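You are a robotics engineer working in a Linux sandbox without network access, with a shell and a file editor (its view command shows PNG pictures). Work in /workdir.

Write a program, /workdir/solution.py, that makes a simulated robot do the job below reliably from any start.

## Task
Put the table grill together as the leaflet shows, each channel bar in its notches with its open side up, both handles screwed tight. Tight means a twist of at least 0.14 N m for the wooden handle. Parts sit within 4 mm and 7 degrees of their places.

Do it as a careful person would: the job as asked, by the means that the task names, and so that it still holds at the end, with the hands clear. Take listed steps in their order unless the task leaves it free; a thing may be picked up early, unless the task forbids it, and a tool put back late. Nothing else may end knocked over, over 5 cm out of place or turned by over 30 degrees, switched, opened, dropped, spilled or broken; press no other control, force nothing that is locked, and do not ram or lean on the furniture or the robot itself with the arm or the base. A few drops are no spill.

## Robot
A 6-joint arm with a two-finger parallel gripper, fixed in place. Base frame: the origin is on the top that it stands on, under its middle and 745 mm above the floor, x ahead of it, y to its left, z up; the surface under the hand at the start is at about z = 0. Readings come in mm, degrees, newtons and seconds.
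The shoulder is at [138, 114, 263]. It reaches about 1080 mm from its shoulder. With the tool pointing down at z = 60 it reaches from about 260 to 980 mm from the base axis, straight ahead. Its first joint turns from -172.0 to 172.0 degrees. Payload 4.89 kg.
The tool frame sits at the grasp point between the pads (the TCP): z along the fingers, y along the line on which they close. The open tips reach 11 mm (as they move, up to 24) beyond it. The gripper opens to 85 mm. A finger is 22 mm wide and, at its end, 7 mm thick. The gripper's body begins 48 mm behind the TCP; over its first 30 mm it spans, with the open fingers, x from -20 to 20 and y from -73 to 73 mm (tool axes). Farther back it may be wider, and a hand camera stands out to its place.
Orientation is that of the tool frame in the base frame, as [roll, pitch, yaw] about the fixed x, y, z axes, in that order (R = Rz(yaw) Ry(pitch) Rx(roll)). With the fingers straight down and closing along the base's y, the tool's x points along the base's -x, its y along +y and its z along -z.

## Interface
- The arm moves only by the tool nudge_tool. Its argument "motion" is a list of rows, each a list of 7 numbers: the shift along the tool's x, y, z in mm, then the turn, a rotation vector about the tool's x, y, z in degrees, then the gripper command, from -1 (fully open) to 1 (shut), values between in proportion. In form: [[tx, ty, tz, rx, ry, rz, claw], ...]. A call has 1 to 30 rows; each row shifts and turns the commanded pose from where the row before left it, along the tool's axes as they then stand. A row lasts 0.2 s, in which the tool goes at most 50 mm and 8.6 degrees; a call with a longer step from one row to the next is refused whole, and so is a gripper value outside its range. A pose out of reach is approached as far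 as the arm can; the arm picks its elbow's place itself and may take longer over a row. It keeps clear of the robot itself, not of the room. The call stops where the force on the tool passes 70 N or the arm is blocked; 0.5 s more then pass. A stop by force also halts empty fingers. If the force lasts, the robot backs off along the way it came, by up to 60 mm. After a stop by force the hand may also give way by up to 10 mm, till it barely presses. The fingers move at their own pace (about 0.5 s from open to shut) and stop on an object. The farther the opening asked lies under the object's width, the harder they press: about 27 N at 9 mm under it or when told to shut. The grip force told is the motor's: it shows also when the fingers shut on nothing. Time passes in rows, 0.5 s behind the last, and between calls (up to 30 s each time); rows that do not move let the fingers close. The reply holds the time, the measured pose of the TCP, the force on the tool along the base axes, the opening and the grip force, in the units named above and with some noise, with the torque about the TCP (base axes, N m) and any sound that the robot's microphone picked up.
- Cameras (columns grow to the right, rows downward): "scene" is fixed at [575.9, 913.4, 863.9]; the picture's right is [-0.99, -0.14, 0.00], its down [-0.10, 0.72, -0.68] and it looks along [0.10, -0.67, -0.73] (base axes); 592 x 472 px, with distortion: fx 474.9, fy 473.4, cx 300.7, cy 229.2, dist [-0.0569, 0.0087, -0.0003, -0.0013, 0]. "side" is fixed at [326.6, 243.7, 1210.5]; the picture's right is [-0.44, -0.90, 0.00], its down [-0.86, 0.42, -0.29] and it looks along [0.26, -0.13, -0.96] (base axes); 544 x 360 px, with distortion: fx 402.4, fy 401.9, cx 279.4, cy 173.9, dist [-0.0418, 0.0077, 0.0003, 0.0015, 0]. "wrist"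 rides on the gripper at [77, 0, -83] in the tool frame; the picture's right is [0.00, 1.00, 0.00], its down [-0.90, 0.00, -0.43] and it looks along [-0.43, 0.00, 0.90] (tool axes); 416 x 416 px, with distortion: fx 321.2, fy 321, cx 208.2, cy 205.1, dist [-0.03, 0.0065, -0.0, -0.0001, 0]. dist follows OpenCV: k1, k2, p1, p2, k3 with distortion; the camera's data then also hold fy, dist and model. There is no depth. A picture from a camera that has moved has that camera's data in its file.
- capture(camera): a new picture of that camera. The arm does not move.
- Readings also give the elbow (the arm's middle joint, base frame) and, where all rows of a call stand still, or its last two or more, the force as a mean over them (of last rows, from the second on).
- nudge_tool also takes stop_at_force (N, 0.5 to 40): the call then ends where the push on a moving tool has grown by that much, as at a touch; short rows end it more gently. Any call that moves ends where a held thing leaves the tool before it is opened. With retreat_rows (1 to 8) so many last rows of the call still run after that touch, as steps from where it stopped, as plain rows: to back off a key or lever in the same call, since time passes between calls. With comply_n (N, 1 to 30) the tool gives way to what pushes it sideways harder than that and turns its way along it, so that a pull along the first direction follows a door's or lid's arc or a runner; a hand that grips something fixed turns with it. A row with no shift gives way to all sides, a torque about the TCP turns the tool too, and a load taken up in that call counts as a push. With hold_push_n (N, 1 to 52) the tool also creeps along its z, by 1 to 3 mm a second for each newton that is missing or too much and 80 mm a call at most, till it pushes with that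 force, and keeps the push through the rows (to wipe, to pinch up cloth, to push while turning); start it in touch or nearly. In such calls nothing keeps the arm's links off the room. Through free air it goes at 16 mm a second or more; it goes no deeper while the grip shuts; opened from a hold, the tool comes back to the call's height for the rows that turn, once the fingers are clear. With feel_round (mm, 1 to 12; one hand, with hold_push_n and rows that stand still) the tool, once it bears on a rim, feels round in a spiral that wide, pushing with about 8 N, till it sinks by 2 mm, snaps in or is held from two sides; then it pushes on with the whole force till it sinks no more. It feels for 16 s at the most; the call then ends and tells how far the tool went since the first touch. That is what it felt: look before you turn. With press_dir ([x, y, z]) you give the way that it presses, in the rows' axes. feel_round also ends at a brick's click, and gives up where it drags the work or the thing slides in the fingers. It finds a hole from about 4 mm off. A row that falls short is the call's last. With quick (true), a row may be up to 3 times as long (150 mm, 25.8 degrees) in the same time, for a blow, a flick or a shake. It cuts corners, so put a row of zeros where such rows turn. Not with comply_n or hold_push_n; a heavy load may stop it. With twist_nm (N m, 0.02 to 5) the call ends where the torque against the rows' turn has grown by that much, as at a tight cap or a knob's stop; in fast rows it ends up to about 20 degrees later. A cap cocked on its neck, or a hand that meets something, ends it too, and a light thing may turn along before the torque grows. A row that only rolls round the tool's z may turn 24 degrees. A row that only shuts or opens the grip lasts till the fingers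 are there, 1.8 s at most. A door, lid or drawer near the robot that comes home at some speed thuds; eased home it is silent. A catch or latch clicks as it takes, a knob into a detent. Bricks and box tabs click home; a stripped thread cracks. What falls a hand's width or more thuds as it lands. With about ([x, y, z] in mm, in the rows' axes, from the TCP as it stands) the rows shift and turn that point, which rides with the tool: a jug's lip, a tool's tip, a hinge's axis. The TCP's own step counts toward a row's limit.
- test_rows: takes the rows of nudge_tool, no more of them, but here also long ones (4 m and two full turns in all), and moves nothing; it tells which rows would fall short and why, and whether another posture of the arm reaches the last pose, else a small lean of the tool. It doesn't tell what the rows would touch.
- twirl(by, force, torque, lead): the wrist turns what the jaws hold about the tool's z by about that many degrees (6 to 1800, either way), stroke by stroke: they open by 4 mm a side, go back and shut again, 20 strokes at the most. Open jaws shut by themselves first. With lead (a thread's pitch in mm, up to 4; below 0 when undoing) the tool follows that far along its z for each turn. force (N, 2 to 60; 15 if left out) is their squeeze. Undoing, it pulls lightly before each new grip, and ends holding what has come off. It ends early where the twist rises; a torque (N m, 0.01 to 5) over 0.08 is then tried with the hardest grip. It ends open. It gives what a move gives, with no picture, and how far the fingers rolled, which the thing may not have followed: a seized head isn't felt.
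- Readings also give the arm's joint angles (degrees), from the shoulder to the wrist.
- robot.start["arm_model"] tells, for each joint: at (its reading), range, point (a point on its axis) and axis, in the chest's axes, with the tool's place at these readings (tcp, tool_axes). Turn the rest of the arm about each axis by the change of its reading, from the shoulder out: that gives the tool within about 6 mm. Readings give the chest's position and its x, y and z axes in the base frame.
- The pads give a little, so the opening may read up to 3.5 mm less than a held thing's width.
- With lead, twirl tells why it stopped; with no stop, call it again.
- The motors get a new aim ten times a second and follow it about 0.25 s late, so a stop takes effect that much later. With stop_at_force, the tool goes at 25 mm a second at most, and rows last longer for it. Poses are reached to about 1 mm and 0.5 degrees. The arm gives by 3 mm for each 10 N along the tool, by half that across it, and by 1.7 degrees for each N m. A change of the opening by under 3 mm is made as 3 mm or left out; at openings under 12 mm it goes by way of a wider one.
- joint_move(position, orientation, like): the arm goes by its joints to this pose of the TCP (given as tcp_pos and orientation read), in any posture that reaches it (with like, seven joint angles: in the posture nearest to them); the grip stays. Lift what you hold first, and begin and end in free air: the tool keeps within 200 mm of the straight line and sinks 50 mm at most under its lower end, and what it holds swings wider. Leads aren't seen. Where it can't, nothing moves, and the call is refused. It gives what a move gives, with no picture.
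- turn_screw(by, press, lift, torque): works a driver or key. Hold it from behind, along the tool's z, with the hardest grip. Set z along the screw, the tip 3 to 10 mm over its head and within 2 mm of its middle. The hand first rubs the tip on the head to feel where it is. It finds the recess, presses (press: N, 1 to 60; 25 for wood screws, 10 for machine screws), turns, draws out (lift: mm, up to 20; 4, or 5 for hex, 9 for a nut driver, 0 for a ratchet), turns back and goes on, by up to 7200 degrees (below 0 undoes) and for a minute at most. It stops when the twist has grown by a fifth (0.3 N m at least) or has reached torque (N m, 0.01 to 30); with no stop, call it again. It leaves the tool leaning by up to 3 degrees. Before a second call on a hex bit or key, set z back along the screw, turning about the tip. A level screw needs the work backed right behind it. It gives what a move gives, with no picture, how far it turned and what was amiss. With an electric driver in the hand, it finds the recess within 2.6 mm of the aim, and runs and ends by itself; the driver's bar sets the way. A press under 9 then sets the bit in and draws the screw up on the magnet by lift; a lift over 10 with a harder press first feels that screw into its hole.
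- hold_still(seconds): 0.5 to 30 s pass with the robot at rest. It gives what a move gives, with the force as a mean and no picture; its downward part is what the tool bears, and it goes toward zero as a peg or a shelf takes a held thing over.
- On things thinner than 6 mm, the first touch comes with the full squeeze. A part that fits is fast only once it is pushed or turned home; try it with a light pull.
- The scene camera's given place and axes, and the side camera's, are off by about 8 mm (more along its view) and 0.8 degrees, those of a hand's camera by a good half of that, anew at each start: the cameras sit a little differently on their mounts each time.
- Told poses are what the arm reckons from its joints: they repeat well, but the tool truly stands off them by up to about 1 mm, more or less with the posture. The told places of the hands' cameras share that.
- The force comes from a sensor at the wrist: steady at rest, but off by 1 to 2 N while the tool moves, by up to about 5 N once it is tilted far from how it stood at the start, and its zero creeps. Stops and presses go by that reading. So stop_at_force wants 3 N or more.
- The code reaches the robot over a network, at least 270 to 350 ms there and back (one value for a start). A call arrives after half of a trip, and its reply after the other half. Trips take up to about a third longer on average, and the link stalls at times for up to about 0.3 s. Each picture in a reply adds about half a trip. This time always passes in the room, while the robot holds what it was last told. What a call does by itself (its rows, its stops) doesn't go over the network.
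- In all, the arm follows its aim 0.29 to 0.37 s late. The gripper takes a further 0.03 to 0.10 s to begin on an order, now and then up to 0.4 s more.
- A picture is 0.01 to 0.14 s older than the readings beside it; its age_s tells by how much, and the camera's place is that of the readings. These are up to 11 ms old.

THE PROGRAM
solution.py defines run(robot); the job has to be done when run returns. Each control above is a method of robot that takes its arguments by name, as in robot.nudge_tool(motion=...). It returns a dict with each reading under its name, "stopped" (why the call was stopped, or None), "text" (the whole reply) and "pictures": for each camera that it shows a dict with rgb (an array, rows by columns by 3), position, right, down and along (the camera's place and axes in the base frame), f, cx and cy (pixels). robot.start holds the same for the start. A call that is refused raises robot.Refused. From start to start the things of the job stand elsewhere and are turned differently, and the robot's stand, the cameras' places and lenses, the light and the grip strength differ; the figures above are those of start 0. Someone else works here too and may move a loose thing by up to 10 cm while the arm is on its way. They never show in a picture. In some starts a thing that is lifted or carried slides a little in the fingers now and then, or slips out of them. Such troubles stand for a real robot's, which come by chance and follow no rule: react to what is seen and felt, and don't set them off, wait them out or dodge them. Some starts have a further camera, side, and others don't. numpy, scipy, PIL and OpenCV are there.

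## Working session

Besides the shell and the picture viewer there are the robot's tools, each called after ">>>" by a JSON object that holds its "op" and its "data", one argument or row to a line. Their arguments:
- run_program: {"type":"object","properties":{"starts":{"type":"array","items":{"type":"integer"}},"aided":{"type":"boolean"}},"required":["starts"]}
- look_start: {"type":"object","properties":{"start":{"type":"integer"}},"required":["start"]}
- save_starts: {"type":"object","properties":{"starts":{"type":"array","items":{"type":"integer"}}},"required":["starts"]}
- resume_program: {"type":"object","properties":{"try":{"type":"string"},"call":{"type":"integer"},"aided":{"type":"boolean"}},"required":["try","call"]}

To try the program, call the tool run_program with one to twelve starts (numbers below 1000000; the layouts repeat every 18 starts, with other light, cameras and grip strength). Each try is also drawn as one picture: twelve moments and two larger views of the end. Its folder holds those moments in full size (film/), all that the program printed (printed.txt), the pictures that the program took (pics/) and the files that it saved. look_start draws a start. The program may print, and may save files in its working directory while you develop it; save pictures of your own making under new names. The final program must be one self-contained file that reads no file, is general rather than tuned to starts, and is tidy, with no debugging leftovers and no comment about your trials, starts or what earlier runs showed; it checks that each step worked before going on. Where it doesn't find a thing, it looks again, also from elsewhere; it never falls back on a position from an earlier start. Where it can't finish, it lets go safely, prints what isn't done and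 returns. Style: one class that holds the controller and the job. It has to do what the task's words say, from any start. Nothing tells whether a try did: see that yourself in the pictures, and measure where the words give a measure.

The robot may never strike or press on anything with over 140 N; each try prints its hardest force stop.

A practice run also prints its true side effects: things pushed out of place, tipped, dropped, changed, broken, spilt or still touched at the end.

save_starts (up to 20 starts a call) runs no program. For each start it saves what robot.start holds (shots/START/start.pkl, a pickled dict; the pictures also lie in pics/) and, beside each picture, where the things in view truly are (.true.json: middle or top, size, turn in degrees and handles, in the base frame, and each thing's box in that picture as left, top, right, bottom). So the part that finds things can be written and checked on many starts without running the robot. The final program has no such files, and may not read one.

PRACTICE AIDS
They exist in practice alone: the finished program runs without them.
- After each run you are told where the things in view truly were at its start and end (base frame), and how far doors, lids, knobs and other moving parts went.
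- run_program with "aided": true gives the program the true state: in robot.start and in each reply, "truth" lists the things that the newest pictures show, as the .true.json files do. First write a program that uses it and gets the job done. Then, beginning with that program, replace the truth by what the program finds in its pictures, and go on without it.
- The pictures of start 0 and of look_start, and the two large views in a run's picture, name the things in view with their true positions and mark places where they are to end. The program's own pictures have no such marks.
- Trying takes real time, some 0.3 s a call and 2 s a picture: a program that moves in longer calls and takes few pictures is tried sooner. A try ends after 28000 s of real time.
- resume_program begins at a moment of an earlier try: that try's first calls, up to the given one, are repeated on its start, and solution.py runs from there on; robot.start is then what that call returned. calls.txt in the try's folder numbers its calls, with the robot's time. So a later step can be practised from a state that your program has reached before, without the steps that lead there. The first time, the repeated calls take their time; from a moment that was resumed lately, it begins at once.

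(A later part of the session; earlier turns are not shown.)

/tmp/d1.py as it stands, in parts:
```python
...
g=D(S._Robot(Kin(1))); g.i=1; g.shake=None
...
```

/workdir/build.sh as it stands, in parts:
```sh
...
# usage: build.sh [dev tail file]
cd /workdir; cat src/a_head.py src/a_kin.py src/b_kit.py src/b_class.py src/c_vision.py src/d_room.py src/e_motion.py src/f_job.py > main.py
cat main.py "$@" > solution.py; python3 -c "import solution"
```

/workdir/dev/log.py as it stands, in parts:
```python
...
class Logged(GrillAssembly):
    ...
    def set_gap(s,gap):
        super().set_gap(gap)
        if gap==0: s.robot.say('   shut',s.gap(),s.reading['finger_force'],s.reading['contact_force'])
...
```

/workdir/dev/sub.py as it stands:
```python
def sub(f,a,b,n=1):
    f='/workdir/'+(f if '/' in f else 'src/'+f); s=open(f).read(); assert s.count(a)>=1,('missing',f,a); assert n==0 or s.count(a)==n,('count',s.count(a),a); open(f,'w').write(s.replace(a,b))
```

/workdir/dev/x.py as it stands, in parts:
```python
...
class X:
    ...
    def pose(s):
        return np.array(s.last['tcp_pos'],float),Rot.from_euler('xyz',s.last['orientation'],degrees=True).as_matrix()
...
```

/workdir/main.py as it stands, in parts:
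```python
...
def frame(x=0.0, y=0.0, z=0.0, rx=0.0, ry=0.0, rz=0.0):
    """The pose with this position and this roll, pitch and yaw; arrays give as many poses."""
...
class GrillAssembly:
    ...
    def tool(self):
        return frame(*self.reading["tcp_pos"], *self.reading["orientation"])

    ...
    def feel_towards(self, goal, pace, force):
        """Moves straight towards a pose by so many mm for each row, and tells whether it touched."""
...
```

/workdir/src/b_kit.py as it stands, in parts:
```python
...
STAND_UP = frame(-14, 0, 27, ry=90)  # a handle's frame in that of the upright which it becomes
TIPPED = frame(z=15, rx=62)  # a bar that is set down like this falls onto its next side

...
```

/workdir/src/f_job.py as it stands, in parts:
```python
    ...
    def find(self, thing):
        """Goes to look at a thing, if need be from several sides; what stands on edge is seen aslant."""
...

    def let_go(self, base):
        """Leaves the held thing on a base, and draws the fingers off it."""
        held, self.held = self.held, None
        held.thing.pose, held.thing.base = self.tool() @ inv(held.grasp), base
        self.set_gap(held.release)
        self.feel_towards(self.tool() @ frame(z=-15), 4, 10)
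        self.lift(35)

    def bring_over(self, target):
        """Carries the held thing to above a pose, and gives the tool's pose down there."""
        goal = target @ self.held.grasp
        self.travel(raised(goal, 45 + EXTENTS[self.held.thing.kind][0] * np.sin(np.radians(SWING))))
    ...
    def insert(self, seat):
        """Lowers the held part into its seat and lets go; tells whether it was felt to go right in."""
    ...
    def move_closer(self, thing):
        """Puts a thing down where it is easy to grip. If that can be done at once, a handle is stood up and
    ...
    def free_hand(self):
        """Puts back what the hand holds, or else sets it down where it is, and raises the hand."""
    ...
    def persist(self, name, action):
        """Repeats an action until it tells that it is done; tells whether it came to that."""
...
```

```bash
cd /workdir && cat dev/log.py; echo ------; cat dev/j_tip.py; echo ------; cat dev/kin.py; echo -----; cat dev/sub.py dev/rerun.py dev/ins.py dev/lg.sh; ls runs | tail -40; ls dev
```

```text
# ======================= development logger (not part of the final program) =======================
import pickle as _pk, time as _time, traceback as _tb
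np.set_printoptions(suppress=True, linewidth=220, precision=1)
_KIND={'table grill firebox':'firebox','ember pan':'pan','grease gutter':'gutter','notched rail':'rail','wind shield':'shield','channel bar':'bar','wooden handle':'handle'}
class _Robot:
    def __init__(s,r): s.r=r; s.start=r.start; s.Refused=r.Refused; s.n=0; s.pics=0; s.truth=r.start.get('truth'); s.t=r.start.get('t',0); s.f=open('log.txt','w'); s.views=[]
    def say(s,*a): print(f'[{s.n} {s.t:.0f}s p{s.pics-1}]',*a,file=s.f,flush=True)
    def __getattr__(s,name):
        def call(**kw):
            r=getattr(s.r,name)(**kw); s.n+=1; s.t=r.get('t',s.t)
            if name=='capture': s.pics+=1; s.truth=r.get('truth')
            extra={k:v for k,v in r.items() if k not in('stopped','text','t','tcp_pos','orientation','contact_force','moment','finger_gap','finger_force','joint angles','elbow','mean force','chest position','chest axes','pictures','taken','truth') and not k.startswith(('joints allow','hardest press','stops so far','stopped in row'))}
            hp=[v for k,v in r.items() if k.startswith('hardest press')]
            if hp and hp!=s.__dict__.get('hp'): s.hp=hp; s.say('!!!! ARM PRESS',hp,r.get('joint angles'),r['tcp_pos'],r['orientation'])
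            if name=='test_rows':
                if 'fall short' in r['text']: s.say('  test_rows',r['text'][:160])
            elif name!='capture' and (r['stopped'] or extra or 'out of reach' in r['text'] or (len(kw)>1 and 'stop_at_force' not in kw) or 'heard' in r['text'] or 'sound' in r['text']):
                s.say('  ',name,[f'{k}={v}' for k,v in kw.items() if k in('stop_at_force','feel_round','comply_n')],(r['stopped'] or '').replace('the force on the tool changed by as much as was asked','PUSH').replace('stopped in ','').split('; the commanded')[0][:150],r['tcp_pos'],'F',r['contact_force'],r['moment'],'gap',r['finger_gap'],extra or '','SHORT' if 'out of reach' in r['text'] else '',[l for l in r['text'].split('\n') if 'heard' in l or 'sound' in l] or '')
            return r
        return call
class Logged(GrillAssembly):
    def err(s,kind,pose):
        tr=s.robot.truth
        if not tr: return ''
        tr=tr['things'] if isinstance(tr,dict) else tr
        c=[t for t in tr if _KIND.get(t['name'])==('handle' if kind=='upright' else kind)]
        if not c: return 'no truth'
        mid=apply(pose,np.array([[0,0,EXTENTS[kind][2]/2]]))[0]
        t=min(c,key=lambda t:norm(mid-t['centre'])); yaw=t['yaw']+(90 if kind=='bar' else 180 if kind=='handle' else 0); m=360 if kind in('handle','firebox') else 180
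        return f"ERR {pose[:3,:3].T@(mid-t['centre'])} {(heading(pose)-yaw+m/2)%m-m/2:.1f} tilt {t['tilt']}"
    def look(s,camera='wrist'):
        v=super().look(camera); v.index=s.robot.pics-1
        s.robot.views.append(dict(index=v.index,camera=camera,reading={k:s.reading[k] for k in('tcp_pos','orientation','finger_gap')},truth=s.robot.truth,mounts=dict(s.mounts),tints=dict(s.tints),
            things=[dict(kind=t.kind,pose=t.pose,seat=t.seat,base=t.base and t.base.kind,held=bool(s.held and s.held.thing is t)) for t in s.things],grasp=s.held and s.held.grasp))
        return v
    def fit(s,kind,pose,views,spread,*a,**k):
        p,q=super().fit(kind,pose,views,spread,*a,**k); s.robot.say('   fit',kind,len(views),f'q={q:.2f} moved',steps(pose,p),s.err(kind,p) if len(views)<6 else ''); return p,q
    def locate(s,kind,views,*a,**k):
        f=super().locate(kind,views,*a,**k); s.robot.say('   locate',kind,[round(x[0],2) for x in f[:11]],s.err(kind,f[0][1]) if f and len(views)==1 else ''); return f
    def plan(s,thing,targets,*a,**k):
        t0=_time.process_time(); p=super().plan(thing,targets,*a,**k)
        if p:
            w=p[0]; z=w.hold[:3,2]
            s.robot.say('  plan',thing.kind,len(targets),f'cost {w.cost:.1f} x {w.hold[0,3]:.0f} z {w.hold[2,3]:.0f} tilt {np.degrees(np.arcsin(w.hold[2,0])):.0f} mis',steps(w.hold,w.approach)[3:],'open',w.opening,'q',joints_for(thing.pose@w.approach,s.shoulder).round(),joints_for(p[1]@w.hold,s.shoulder).round(),f'{_time.process_time()-t0:.1f}s')
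        else: s.robot.say('  plan',thing.kind,len(targets),'NONE',f'{_time.process_time()-t0:.1f}s')
        return p
    def set_gap(s,gap):
        super().set_gap(gap)
        if gap==0: s.robot.say('   shut',s.gap(),s.reading['finger_force'],s.reading['contact_force'])
    def lower(s,goal,*a):
        h=super().lower(goal,*a); s.robot.say('   lowered',s.held.thing.kind,steps(goal@inv(s.held.grasp),s.tool()@inv(s.held.grasp))); return h
    def hover(s,seat):
        g=super().hover(seat); s.robot.say('   held',s.held.thing.kind,s.err(s.held.thing.kind,s.held.thing.pose),'fb',s.err('firebox',s.firebox.pose)); return g
    def dump(s):
        _pk.dump(dict(views=s.robot.views,heights=s.heights,leeway=s.leeway,table=s.table,mounts=s.mounts,tints=s.tints,things=[dict(kind=t.kind,pose=t.pose,seat=t.seat,base=t.base and t.base.kind) for t in s.things]),open('state.pkl','wb'))
def _wrap(name):
    base=getattr(Logged,name)
    def f(s,*a,**k):
        if name not in('is_there','is_seated','insert','screw_on'): s.robot.say(name.upper(),*[x.kind+str(x.pose[:3,3]) if hasattr(x,'kind') else x for x in a if isinstance(x,str) or hasattr(x,'kind')])
        try: r=base(s,*a,**k)
        except Exception as e: s.robot.say('!!',name,repr(e)); raise
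        if isinstance(r,(bool,np.bool_)) and not r: s.robot.say(' ->',name,r)
        return r
    setattr(Logged,name,f)
def _tt(s,*a,_b=Logged.touch_top):
    h=_b(s,*a); s.robot.say('   touched top',round(h,1),s.err(a[0].kind,a[0].pose)); return h
Logged.touch_top=_tt
def _iu(s,t,v,_b=Logged.is_upset):
    r=_b(s,t,v)
    if r: s.robot.say(' -> UPSET',s.err(t.kind,t.pose))
    return r
Logged.is_upset=_iu
for _n in 'survey calibrate find pick put_down insert screw_on is_seated is_there advance take_stock free_hand review'.split():
    if hasattr(Logged,_n): _wrap(_n)
def verdict(g):
    if not g.robot.truth: return
    tr={}
    for t in [t for v in g.robot.views[-2:] for t in (v['truth']['things'] if isinstance(v['truth'],dict) else v['truth'])]: tr[t['name'],tuple(np.round(np.array(t['centre'])/3))]=t
    g.look('scene'); T=g.robot.truth; T=T['things'] if isinstance(T,dict) else T
    T=T+[t for t in tr.values() if not any(u['name']==t['name'] and norm(np.subtract(u['centre'],t['centre']))<5 for u in T)]
    fb=[t for t in T if t['name']=='table grill firebox'][0]; F=frame(*fb['centre'][:2],0,rz=fb['yaw']); bad=[]; worst=0
    for name,kind,seat in STEPS:
        c=[t for t in T if _KIND.get(t['name'])==('handle' if kind=='upright' else kind)]
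        want=apply(seat,np.array([[0,0,EXTENTS[kind][2]/2]]))[0]
        if not c: bad.append(name+' unseen'); continue
        e,t=min([(apply(inv(F),np.array([t['centre']],float))[0]-want,t) for t in c],key=lambda x:norm(x[0]))
        if norm(e)>3.5 or (kind!='upright' and t['tilt']>6): bad.append(f"{name} {e.round()} t{t['tilt']}")
        else: worst=max(worst,norm(e))
    print('VERDICT','OK' if not bad else bad[:4],len(bad),f'worst {worst:.1f}'); g.robot.say('VERDICT',bad,worst)
def job(g): g.run(); verdict(g)
def run(robot):
    g=Logged(_Robot(robot))
    try: job(g)
    except Exception: g.robot.say(_tb.format_exc()); print(_tb.format_exc()[-700:])
    g.robot.say('END cpu',round(_time.process_time())); g.dump()
------

def tilt_of(g,t):
    T=g.robot.truth; T=T['things'] if isinstance(T,dict) else T; c=[u for u in T if u['name']=='channel bar' and norm(np.subtract(u['centre'][:2],t.pose[:2,3]))<25]
    return c[0]['tilt'] if c else 180
def upset(g,t,R):
    spots,costs=g.free_spots(t,'bar'); turn=frame(z=R.uniform(60,110),rx=R.choice([-1,1])*R.uniform(55,68)); way,target=g.plan(t,spots@turn,costs)
    if not g.pick(t,way): return
    g.travel(target@g.held.grasp); g.held=None; g.set_gap(40); g.glide([g.tool(),g.tool()@frame(z=-20)]); t.pose=target@inv(turn)
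def job(g):
    global TIPPED
    g.persist('ready',lambda:True); bars=[t for t in g.things if t.kind=='bar']; bars.sort(key=lambda t:norm(t.pose[:3,3]-g.shoulder))
    t=bars[2]; R=np.random.default_rng(int(abs(g.firebox.pose[0,3]*1000))); k=0; last=None; out=[]
    for n in range(44):
        try:
            g.find(t); now=tilt_of(g,t)
            if last: out.append(f'{last[0]}:{last[1]}>{now}')
            last=None
            if not t.upset and now<10: upset(g,t,R); k+=1
            else:
                a,z=[(50,11),(56,13),(62,15)][k%3]; TIPPED=frame(z=z,rx=a); t.upset=True; g.move_closer(t); last=a,now
        except Exception as e: out.append(str(e)[:25]); last=None; g.free_hand()
    print(' '.join(out))
------
"""kinematic stand-in robot with perfect perception, to exercise the planner and the job's logic"""
import sys,os; sys.path.insert(0,'/workdir'); sys.path.insert(0,'/workdir/dev')
from off import Fake,truth,glob,pickle,time
import solution as S
from solution import *
class Kin:
    class Refused(Exception): pass
    def __init__(s,i):
        s.start=Fake(i).start; s.T=frame(*s.start['tcp_pos'],*s.start['orientation']); s.g=85.; s.t=0; s.width=0
    def reply(s,stopped=None):
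        return dict(stopped=stopped,text='',t=s.t,tcp_pos=s.T[:3,3].round(1).tolist(),orientation=Rotation.from_matrix(s.T[:3,:3]).as_euler('xyz',degrees=True).tolist(),finger_gap=s.g,finger_force=0,contact_force=[0,0,0],moment=[0,0,0])
    def nudge_tool(s,motion,**k):
        assert 1<=len(motion)<=30,len(motion)
        for r in motion:
            assert norm(r[:3])<=50 and norm(r[3:6])<=8.6,r
            s.T=stepped(s.T,np.array(r[:6])); s.g=max((1-r[6])*42.5,s.width if r[6]==1 else 0); s.t+=0.2
        s.t+=0.85
        return s.reply()
    def test_rows(s,motion):
        T=s.T; s.t+=.35
        for r in motion: T=stepped(T,np.array(r[:6]))
        q=joints_for(T,np.array([60,0,263.]))
        return dict(text='would fall short' if q[0]<(-106 if q[1]<5 else -108.5) else 'ok',stopped=None)
    def capture(s,camera): s.t+=.6; return dict(pictures={camera:s.start['pictures'][camera]},text='',stopped=None)
    def twirl(s,**k): s.t+=75; return dict(s.reply('twist'),**{'fingers rolled':1000})
class Blind(S.Logged):
    def fit(s,kind,pose,*a,**k): return pose,0.6
    def sight(s,*a): return True
    def is_there(s,*a): return True
    def is_upset(s,*a): return False
    def look(s,camera='wrist'):
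        s.robot.capture(camera=camera); return SimpleNamespace(told=s.tool()@s.camera,camera=camera)
    def pick(s,thing,way): s.robot.r.width=way.width; return super().pick(thing,way)
    def feel_towards(s,goal,pace,force):
        if pace<2: goal=raised(goal,9)
        return GrillAssembly.feel_towards(s,goal,pace,force) or pace<2
    def survey(s,v): pass
    def follow(s,path,**k):
        if not hasattr(s,'walls'):
            tb,_=pickle.load(open(f'/workdir/dev/rooms/{s.i}.pkl','rb')); keep=s.table,s.leeway,s.firebox
            s.firebox=[t for t in truth(s.i) if t.kind=='firebox'][0]; s.measure_table((abs(apply(inv(tb),s.floor)).max(-1)<1).astype(np.uint8)); s.walls=s.leeway; s.F=s.firebox.pose; s.table,s.leeway,s.firebox=keep; s.near=[]
        P=s.body(joints_for(np.array(path),s.shoulder),s.gap()); L=s.walls[s.cells(P)]; i,j=np.unravel_index(L.argmin(),L.shape)
        if L.min()<25: s.near.append((round(float(L.min())),'hand' if j>=sum(map(len,LIMBS)) else 'limb%d'%np.searchsorted(np.cumsum([len(x) for x in LIMBS]),j,'right'),'end' if i==len(path)-1 else 'beg' if i==0 else 'mid',round(s.robot.t)))
        return super().follow(path,**k)
    def take_stock(s):
        if s.firebox: return
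        v=GrillAssembly.look(s,'scene'); s.learn_tint([v]); s.measure_table(s.bare_table([v])); s.heights=np.full(s.leeway.shape,TALLEST)
        s.robot.say('views',len(s.sweep())); bare=s.bare_table([v])
        TT=truth(s.i)
        for t in TT: s.add(t.kind,t.pose)
        s.firebox=[t for t in s.things if t.kind=='firebox'][0]; rack=[t for t in s.things if t.kind=='rack'][0]
        for t in s.things:
            if t.kind in('rail','shield'): t.base=rack
            elif s.shake and t.kind not in('firebox','rack') and s.shake.random()<0.25:
                for k in range(30):
                    P=frame(*s.shake.uniform(-70,70,2))@t.pose@frame(rz=s.shake.uniform(-20,20))
                    if distance_to(s.solid(s.others(t)),apply(P,EDGES[t.kind][0][::5])).min()>25 and norm(P[:2,3]-[60,0])<max(1000,norm(t.pose[:2,3]-[60,0])): t.pose=P; break
        f=sorted(glob.glob(f'/workdir/dev/rooms/{s.i}.pkl'))
        if f: tb,s.heights=pickle.load(open(f[-1],'rb')); bare=(abs(apply(inv(tb),s.floor)).max(-1)<1).astype(np.uint8)
        else: s.heights=np.where(norm(s.floor,axis=-1)<200,135,0)
        s.measure_table(bare)
        s.calibrate()
def one(i):
    import io,contextlib,traceback
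    os.makedirs(f'/workdir/v/kin/{i}',exist_ok=True); os.chdir(f'/workdir/v/kin/{i}')
    t0=time.time(); g=Blind(S._Robot(Kin(i%18))); g.i=i%18; g.shake=np.random.default_rng(i) if i>=18 else None; out=io.StringIO()
    with contextlib.redirect_stdout(out):
        try: g.run()
        except Exception: print(traceback.format_exc()[-300:])
    L=out.getvalue().strip().split('\n'); msg='' if L==['the grill is put together'] else ' | '.join(dict.fromkeys(x[:60] for x in L))
    return f"{i} sim {g.robot.t:.0f} calls {g.robot.n} cpu {time.time()-t0:.0f} downs {open('log.txt').read().count('PUT_DOWN')} {msg} {len(g.near)} {sorted(g.near)[:3]}"
if __name__=='__main__':
    from multiprocessing import Pool
    ids=[j for a in sys.argv[1:] for j in (range(int(a.split('-')[0]),int(a.split('-')[1])+1) if '-' in a else [int(a)])]
    with Pool(2) as p:
        for r in p.imap(one,ids): print(r,flush=True)
-----
def sub(f,a,b,n=1):
    f='/workdir/'+(f if '/' in f else 'src/'+f); s=open(f).read(); assert s.count(a)>=1,('missing',f,a); assert n==0 or s.count(a)==n,('count',s.count(a),a); open(f,'w').write(s.replace(a,b))
from off import *
def load(run):
    run=glob.glob(f'/workdir/runs/{run}')[0]; st=pickle.load(open(run+'/state.pkl','rb')); i=int(run.split('start')[-1])
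    g=GrillAssembly(Fake(i%18)); g.mounts=dict(st['mounts']); g.tints=dict(st['tints']); g.table=st['table']; g.heights=st['heights']; g.leeway=st.get('leeway',np.where(st['heights']>1000,-100,500)); g.st=st; g.dir=run; g.i=i
    g.pics=sorted(glob.glob(run+'/pics/*.png'),key=lambda f:int(f.split('/')[-1].split('_')[0])); setthings(g,st['things']); return g
def setthings(g,ths):
    g.things=[SimpleNamespace(kind=t['kind'],pose=t['pose'],seat=t['seat'],base=t['base'],held=t.get('held'),upset=False) for t in ths]
    for t in g.things: t.base=next((o for o in g.things if o.kind==t.base),None)
    g.firebox=next((t for t in g.things if t.kind=='firebox'),None)
def pic(g,k,state=False):
    e=[v for v in g.st['views'] if v['index']==k][0]; f=g.pics[k+len(g.pics)-len(g.st['views'])]
    d=json.load(open(f[:-4]+'.json')); d['rgb']=cv2.imread(f)[...,::-1].copy(); g.robot.pic=d; g.reading=dict(g.reading,**e['reading'])
    if state: setthings(g,e['things'])
    v=g.look(e['camera']); v.e=e; return v
def ortho(g,views,step=3):
    R=abs(g.table[:2,:2]).sum(1).max()+40; P=g.grid(g.table[:3,3],R,step); tot=w=0
    for v in views:
        px=g.project(v,P); r=g.eye(v)[:3,3]-P; k=(g.sample(v.clear,px,cv2.INTER_NEAREST)*(r[...,2]/norm(r,axis=-1))**10)[...,None]
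        tot=tot+k*g.sample(v.lens['rgb'],px); w=w+k
    return (255*(tot/(w+1e-12)/255)**0.7)[...,::-1].astype(np.uint8).copy(),P
def roompic(g,views,step=3):
    im,P=ortho(g,views,step); H=g.heights[g.cells(P)]
    col=cv2.applyColorMap(np.clip(H*255/280,0,255).astype(np.uint8),cv2.COLORMAP_JET); m=(H>0)&(H<1000); im[m]=im[m]*0.55+col[m]*0.45; im[H>1000]=im[H>1000]*0.5+np.array([60,0,60])
    for t in g.things:
        c=apply(t.pose,np.array([[-1,-1,0],[1,-1,0],[1,1,0],[-1,1,0]])*EXTENTS[t.kind]); cv2.polylines(im,[np.rint((c[:,:2]-P[0,0,:2])/step).astype(np.int32)],True,(0,255,0))
    return im[::-1]
def sweep_views(g):
    n=next(v['index'] for v in g.st['views'] if v['things']); return [pic(g,k) for k in range(1,n)]
import sys,re,glob
for d in sorted(glob.glob(f'/workdir/runs/{sys.argv[1]}*')):
    print('==',d.split('/')[-1]); line=''; L=open(d+'/log.txt').read().split('\n')
    num=lambda s:[float(x) for x in re.findall(r'-?\d+\.?\d*',s)]
    for i,l in enumerate(L):
        b=l.split('] ',1)[-1].strip(); tag=l.split(']')[0]+']'
        if b.startswith('ADVANCE') or b.startswith('TAKE_STOCK'):
            if line: print(line)
            line=tag.split()[-1][:-1]+' '+b.replace('ADVANCE ','')[:7]
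        elif b.startswith('held'):
            m=re.findall(r'ERR \[([^\]]*)\] (\S+) tilt (\d+)',b)
            if m: line+=f" | held {num(m[0][0])} {m[0][1]} t{m[0][2]}"+(f" fb {num(m[1][0])[:2]}" if len(m)>1 else '')
            f=re.search(r'fit (\w+) 1 q=(\S+) moved \[([^\]]*)\]',L[i-1])
            if f and f[1]!='firebox': v=num(f[3]); line+=f" fit {v[0]},{v[2]},{v[4]}"
        elif 'feel_round' in b: line+=' FR:'+('sank' if 'sank' in b else 'drag' if 'drag' in b else 'slid' if 'slid' in b else 'none')
        elif b.startswith('lowered'): line+=f" low {num(b)[:3]}"
        elif b.startswith('!!') and b.split()[1] in('advance','take_stock','free_hand') or 'ARM PRESS' in b or b.startswith('->') and 'advance' not in b: line+=' '+b[:70].replace('RuntimeError','')
    print(line)
#!/bin/bash
# usage: lg.sh run_dir [from] [to]
sed -E "s/\{'hardest press[^}]*\}//; s/\{'stopped in row[^}]*\}//; s/the push on the tool grew by the force asked for/PUSH/; s/  +/ /g" runs/$1/log.txt | sed -n "${2:-1},${3:-9999}p" | cut -c1-${W:-190}
019_start3
019_start5
019_start6
019_start7
019_start9
020_start11
020_start13
020_start16
020_start18
020_start2
020_start3
020_start4
020_start5
020_start6
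020_start9
021_start1
021_start10
021_start11
021_start12
021_start13
021_start14
021_start15
021_start17
021_start4
021_start7
021_start8
021_start9
022_start0
022_start16
022_start2
022_start3
022_start5
022_start6
023_start16
023_start2
023_start5
024_start16
024_start2
024_start3
024_start5
c1.py
c2.py
e1.py
e2.py
e3.py
e4.py
e5.py
e6.py
e7.py
fix1.npy
geo.py
ins.py
j_drop.py
j_nohandles.py
j_prep.py
j_reach.py
j_tip.py
kin.py
lg.sh
log.py
m1.py
m2.py
m3.py
m4.py
m5.py
m6.py
mkrooms.py
mount1.npy
off.py
ov.py
r1.py
rect.py
rerun.py
rooms
slips.py
src_015
src_017
src_019
src_021
sub.py
t1.py
t10.py
t11.py
t12.py
t13.py
t2.py
t3.py
t4.py
t5.py
t6.py
t7.py
t8.py
t9.py
x.py
```

```bash
cd /workdir && cat > /tmp/e1.py <<'EOF'
import sys; sys.path.insert(0,'/workdir/dev')
from sub import sub
sub('b_kit.py','''TIPPED = frame(z=15, rx=62)  # a bar that is set down like this falls onto its next side''','''TIPPED = frame(z=5, rx=36)  # a bar that stands on an edge, ready to be rolled onto its next side''')
sub('f_job.py','''    def let_go(self, base):
        """Leaves the held thing on a base, and draws the fingers off it."""
        held, self.held = self.held, None
        held.thing.pose, held.thing.base = self.tool() @ inv(held.grasp), base
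        self.set_gap(held.release)
        self.feel_towards(self.tool() @ frame(z=-15), 4, 10)
''','''    def let_go(self, base):
        """Leaves the held thing on a base, and draws the fingers off it. If one finger lies over the
        other, the hand goes off level and sideways, so that the upper one rolls the thing over."""
        held, self.held = self.held, None
        held.thing.pose, held.thing.base = self.tool() @ inv(held.grasp), base
        self.set_gap(held.release)
        x, y, slope = self.tool()[:3, 1]
        if abs(slope) > 0.4:
            self.feel_towards(frame(-60 * slope * x, -60 * slope * y) @ self.tool(), 2, 10)
        self.feel_towards(self.tool() @ frame(z=-15), 4, 10)
''')
EOF
python3 /tmp/e1.py
cat > dev/j_tip.py <<'EOF'

def tilt_of(g,t):
    T=g.robot.truth; T=T['things'] if isinstance(T,dict) else T; c=[u for u in T if u['name']=='channel bar' and norm(np.subtract(u['centre'][:2],t.pose[:2,3]))<25]
    return c[0]['tilt'] if c else '?'
def job(g):
    global TIPPED
    g.persist('ready',lambda:True); bars=[t for t in g.things if t.kind=='bar']; bars.sort(key=lambda t:norm(t.pose[:3,3]-g.shoulder))
    t=bars[2]; out=[]
    for n in range(25):
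        try:
            g.find(t); now=tilt_of(g,t); out.append(f"{now}{'u' if t.upset else ''}")
            if n==24: break
            a=[36,30,42][n//4%3]
            if n%4==0: out.append(f'[{a}]')
            TIPPED=frame(z=8.5*np.sin(np.radians(a)),rx=a); t.upset=True; g.move_closer(t)
        except Exception as e: out.append(str(e)[:25]); g.free_hand()
    print(' '.join(out))
EOF
./build.sh dev/log.py dev/j_tip.py
```

```text
(no output)
```

>>> {"op": "run_program", "data": {
  "starts": [2,3,5,16],
  "aided": true
}}

```text
start 2: the program ran to its end; ended at 1635 s after 625 calls; force stops 0; side effects: none; picture: runs/025_start2/film.png
truly, at the start (base frame, mm): table grill firebox middle [400.0, -330.0, 51.0], turned -180.0 degrees; ember pan middle [-77.0, -440.0, 21.0], turned 170.0 degrees; grease gutter middle [402.0, -57.0, 9.0], turned -92.0 degrees; notched rail middle [167.0, -413.0, 26.0], turned -92.0 degrees; notched rail middle [125.0, -411.0, 26.0], turned -92.0 degrees; wind shield middle [83.0, -409.0, 49.0], turned -92.0 degrees; channel bar middle [662.0, -128.0, 8.0], turned -24.0 degrees; channel bar middle [785.0, -309.0, 8.0], turned -102.0 degrees; channel bar middle [543.0, -537.0, 8.0], turned 92.0 degrees; channel bar middle [703.0, -383.0, 8.0], turned -98.0 degrees; channel bar middle [754.0, -435.0, 8.0], turned -90.0 degrees; channel bar middle [695.0, -486.0, 8.0], turned 80.0 degrees; channel bar middle [666.0, -701.0, 8.0], turned 78.0 degrees; channel bar middle [783.0, -583.0, 8.0], turned -96.0 degrees; wooden handle middle [505.0, -152.0, 14.0], turned -130.0 degrees; wooden handle middle [377.0, -497.0, 14.0], turned 146.0 degrees
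truly, at the end (base frame, mm): table grill firebox middle [400.0, -330.0, 51.0], turned -180.0 degrees; ember pan middle [-77.0, -440.0, 21.0], turned 170.0 degrees; grease gutter middle [402.0, -57.0, 9.0], turned -92.0 degrees; notched rail middle [167.0, -413.0, 26.0], turned -92.0 degrees; notched rail middle [125.0, -411.0, 26.0], turned -92.0 degrees; wind shield middle [83.0, -409.0, 49.0], turned -92.0 degrees; channel bar middle [662.0, -128.0, 8.0], turned -24.0 degrees; channel bar middle [785.0, -309.0, 8.0], turned -102.0 degrees; channel bar middle [543.0, -537.0, 8.0], turned 92.0 degrees; channel bar middle [784.0, -123.0, 8.0], turned -30.0 degrees; channel bar middle [754.0, -435.0, 8.0], turned -90.0 degrees; channel bar middle [695.0, -486.0, 8.0], turned 80.0 degrees; channel bar middle [666.0, -701.0, 8.0], turned 78.0 degrees; channel bar middle [783.0, -583.0, 8.0], turned -96.0 degrees; wooden handle middle [505.0, -152.0, 14.0], turned -130.0 degrees; wooden handle middle [377.0, -497.0, 14.0], turned 146.0 degrees
0 [36] 90u 90u 90u 90u [30] 90u 90u 90u 90u [42] the fingers did not shut  0 0 0 the fingers did not shut  0 [36] 0 90u 90u 90u [30] 90u 90u 90u 90u [42] the fingers did not shut  90u 0 0 the fingers did not shut  0

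start 3: the program ran to its end; ended at 1681 s after 640 calls; force stops 0; side effects: none; picture: runs/025_start3/film.png
truly, at the start (base frame, mm): table grill firebox middle [487.0, -324.0, 51.0], turned 178.0 degrees; ember pan middle [-6.0, -400.0, 21.0], turned 165.0 degrees; grease gutter middle [362.0, -49.0, 9.0], turned 171.0 degrees; notched rail middle [242.0, -390.0, 26.0], turned -87.0 degrees; notched rail middle [200.0, -392.0, 26.0], turned -87.0 degrees; wind shield middle [159.0, -394.0, 49.0], turned -87.0 degrees; channel bar middle [915.0, -203.0, 8.0], turned 140.0 degrees; channel bar middle [724.0, -363.0, 8.0], turned 177.0 degrees; channel bar middle [836.0, -340.0, 8.0], turned -83.0 degrees; channel bar middle [861.0, -394.0, 8.0], turned -83.0 degrees; channel bar middle [845.0, -448.0, 8.0], turned -81.0 degrees; channel bar middle [554.0, -529.0, 8.0], turned 135.0 degrees; channel bar middle [780.0, -643.0, 8.0], turned 99.0 degrees; channel bar middle [866.0, -540.0, 8.0], turned 96.0 degrees; wooden handle middle [740.0, -116.0, 14.0], turned 177.0 degrees; wooden handle middle [381.0, -531.0, 14.0], turned 22.0 degrees
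truly, at the end (base frame, mm): table grill firebox middle [487.0, -324.0, 51.0], turned 178.0 degrees; ember pan middle [-6.0, -400.0, 21.0], turned 165.0 degrees; grease gutter middle [362.0, -49.0, 9.0], turned 171.0 degrees; notched rail middle [242.0, -390.0, 26.0], turned -87.0 degrees; notched rail middle [200.0, -392.0, 26.0], turned -87.0 degrees; wind shield middle [159.0, -394.0, 49.0], turned -87.0 degrees; channel bar middle [915.0, -203.0, 8.0], turned 140.0 degrees; channel bar middle [724.0, -363.0, 8.0], turned 177.0 degrees; channel bar middle [780.0, -2.0, 8.0], turned -90.0 degrees; channel bar middle [861.0, -394.0, 8.0], turned -83.0 degrees; channel bar middle [845.0, -448.0, 8.0], turned -81.0 degrees; channel bar middle [554.0, -529.0, 8.0], turned 135.0 degrees; channel bar middle [780.0, -643.0, 8.0], turned 99.0 degrees; channel bar middle [866.0, -540.0, 8.0], turned 96.0 degrees; wooden handle middle [740.0, -118.0, 14.0], turned -97.0 degrees; wooden handle middle [381.0, -531.0, 14.0], turned 22.0 degrees
0 [36] 90u 90u 90u 90u [30] 90u 90u 90u 90u [42] 0 0 90u 0 [36] 0 0 0 0 [30] 0 0 0 0 [42] 0 the fingers did not shut  45u the fingers did not shut  0 0

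start 5: the program ran to its end; ended at 1290 s after 606 calls; force stops 0; side effects: tg bar is still touched; picture: runs/025_start5/film.png
truly, at the start (base frame, mm): table grill firebox middle [350.0, -510.0, 51.0], turned -85.0 degrees; ember pan middle [301.0, -919.0, 21.0], turned 0.0 degrees; grease gutter middle [59.0, -437.0, 9.0], turned -55.0 degrees; notched rail middle [395.0, -746.0, 26.0], turned 0.0 degrees; notched rail middle [395.0, -788.0, 26.0], turned 0.0 degrees; wind shield middle [395.0, -830.0, 49.0], turned 0.0 degrees; channel bar middle [295.0, -181.0, 8.0], turned 6.0 degrees; channel bar middle [421.0, -163.0, 8.0], turned 19.0 degrees; channel bar middle [232.0, -115.0, 8.0], turned -167.0 degrees; channel bar middle [474.0, -280.0, 8.0], turned -92.0 degrees; channel bar middle [338.0, -189.0, 8.0], turned -179.0 degrees; channel bar middle [485.0, -155.0, 8.0], turned 0.0 degrees; channel bar middle [643.0, -113.0, 8.0], turned -99.0 degrees; channel bar middle [660.0, -308.0, 8.0], turned -176.0 degrees; wooden handle middle [156.0, -251.0, 14.0], turned -41.0 degrees; wooden handle middle [99.0, -838.0, 14.0], turned -144.0 degrees
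truly, at the end (base frame, mm): table grill firebox middle [350.0, -510.0, 51.0], turned -85.0 degrees; ember pan middle [301.0, -919.0, 21.0], turned 0.0 degrees; grease gutter middle [59.0, -437.0, 9.0], turned -55.0 degrees; notched rail middle [395.0, -746.0, 26.0], turned 0.0 degrees; notched rail middle [395.0, -788.0, 26.0], turned 0.0 degrees; wind shield middle [395.0, -830.0, 49.0], turned 0.0 degrees; channel bar middle [295.0, -181.0, 8.0], turned 6.0 degrees; channel bar middle [421.0, -163.0, 8.0], turned 19.0 degrees; channel bar middle [232.0, -115.0, 8.0], turned -167.0 degrees; channel bar middle [474.0, -280.0, 8.0], turned -92.0 degrees; channel bar middle [439.0, -79.0, 274.0], turned -27.0 degrees; channel bar middle [485.0, -155.0, 8.0], turned 0.0 degrees; channel bar middle [643.0, -113.0, 8.0], turned -99.0 degrees; channel bar middle [660.0, -308.0, 8.0], turned -176.0 degrees; wooden handle middle [156.0, -251.0, 14.0], turned -41.0 degrees; wooden handle middle [99.0, -838.0, 14.0], turned -144.0 degrees
0 [36] 0 0 0 0 [30] the fingers met something 0 0 0 0 [42] 0 0 0 0 [36] 0 0 90u 90u [30] 90u 90u 90u 90u [42] the fingers did not shut  the bar is not where it w the bar is not where it w the bar is not where it w the bar is not where it w

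start 16: the program ran to its end; ended at 1667 s after 622 calls; force stops 0; side effects: none; picture: runs/025_start16/film.png
truly, at the start (base frame, mm): table grill firebox middle [513.0, 45.0, 51.0], turned -135.0 degrees; ember pan middle [248.0, -338.0, 21.0], turned -20.0 degrees; grease gutter middle [293.0, 229.0, 9.0], turned 38.0 degrees; notched rail middle [384.0, -159.0, 26.0], turned -40.0 degrees; notched rail middle [357.0, -191.0, 26.0], turned -40.0 degrees; wind shield middle [330.0, -223.0, 49.0], turned -40.0 degrees; channel bar middle [736.0, 256.0, 8.0], turned -170.0 degrees; channel bar middle [684.0, 18.0, 8.0], turned -48.0 degrees; channel bar middle [577.0, 443.0, 8.0], turned -45.0 degrees; channel bar middle [928.0, 73.0, 8.0], turned 115.0 degrees; channel bar middle [791.0, -84.0, 8.0], turned 107.0 degrees; channel bar middle [876.0, 138.0, 8.0], turned -57.0 degrees; channel bar middle [918.0, 273.0, 8.0], turned -37.0 degrees; channel bar middle [737.0, 4.0, 8.0], turned 130.0 degrees; wooden handle middle [854.0, 360.0, 14.0], turned -64.0 degrees; wooden handle middle [385.0, 177.0, 14.0], turned 142.0 degrees
truly, at the end (base frame, mm): table grill firebox middle [513.0, 45.0, 51.0], turned -135.0 degrees; ember pan middle [248.0, -338.0, 21.0], turned -20.0 degrees; grease gutter middle [293.0, 229.0, 9.0], turned 38.0 degrees; notched rail middle [384.0, -159.0, 26.0], turned -40.0 degrees; notched rail middle [357.0, -191.0, 26.0], turned -40.0 degrees; wind shield middle [330.0, -223.0, 49.0], turned -40.0 degrees; channel bar middle [736.0, 256.0, 8.0], turned -170.0 degrees; channel bar middle [684.0, 18.0, 8.0], turned -48.0 degrees; channel bar middle [588.0, 429.0, 9.0], turned -60.0 degrees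; channel bar middle [928.0, 73.0, 8.0], turned 115.0 degrees; channel bar middle [791.0, -84.0, 8.0], turned 107.0 degrees; channel bar middle [876.0, 138.0, 8.0], turned -57.0 degrees; channel bar middle [918.0, 273.0, 8.0], turned -37.0 degrees; channel bar middle [737.0, 4.0, 8.0], turned 130.0 degrees; wooden handle middle [854.0, 360.0, 14.0], turned -64.0 degrees; wooden handle middle [385.0, 177.0, 14.0], turned 142.0 degrees
0 [36] 0 0 0 90u [30] 90u 90u 90u 90u [42] the fingers did not shut  0 the fingers did not shut  0 the fingers did not shut  0 90u [36] 90u 90u 0 90u [30] 90u 90u 90u 90u [42] 90u 0 0 90u
```

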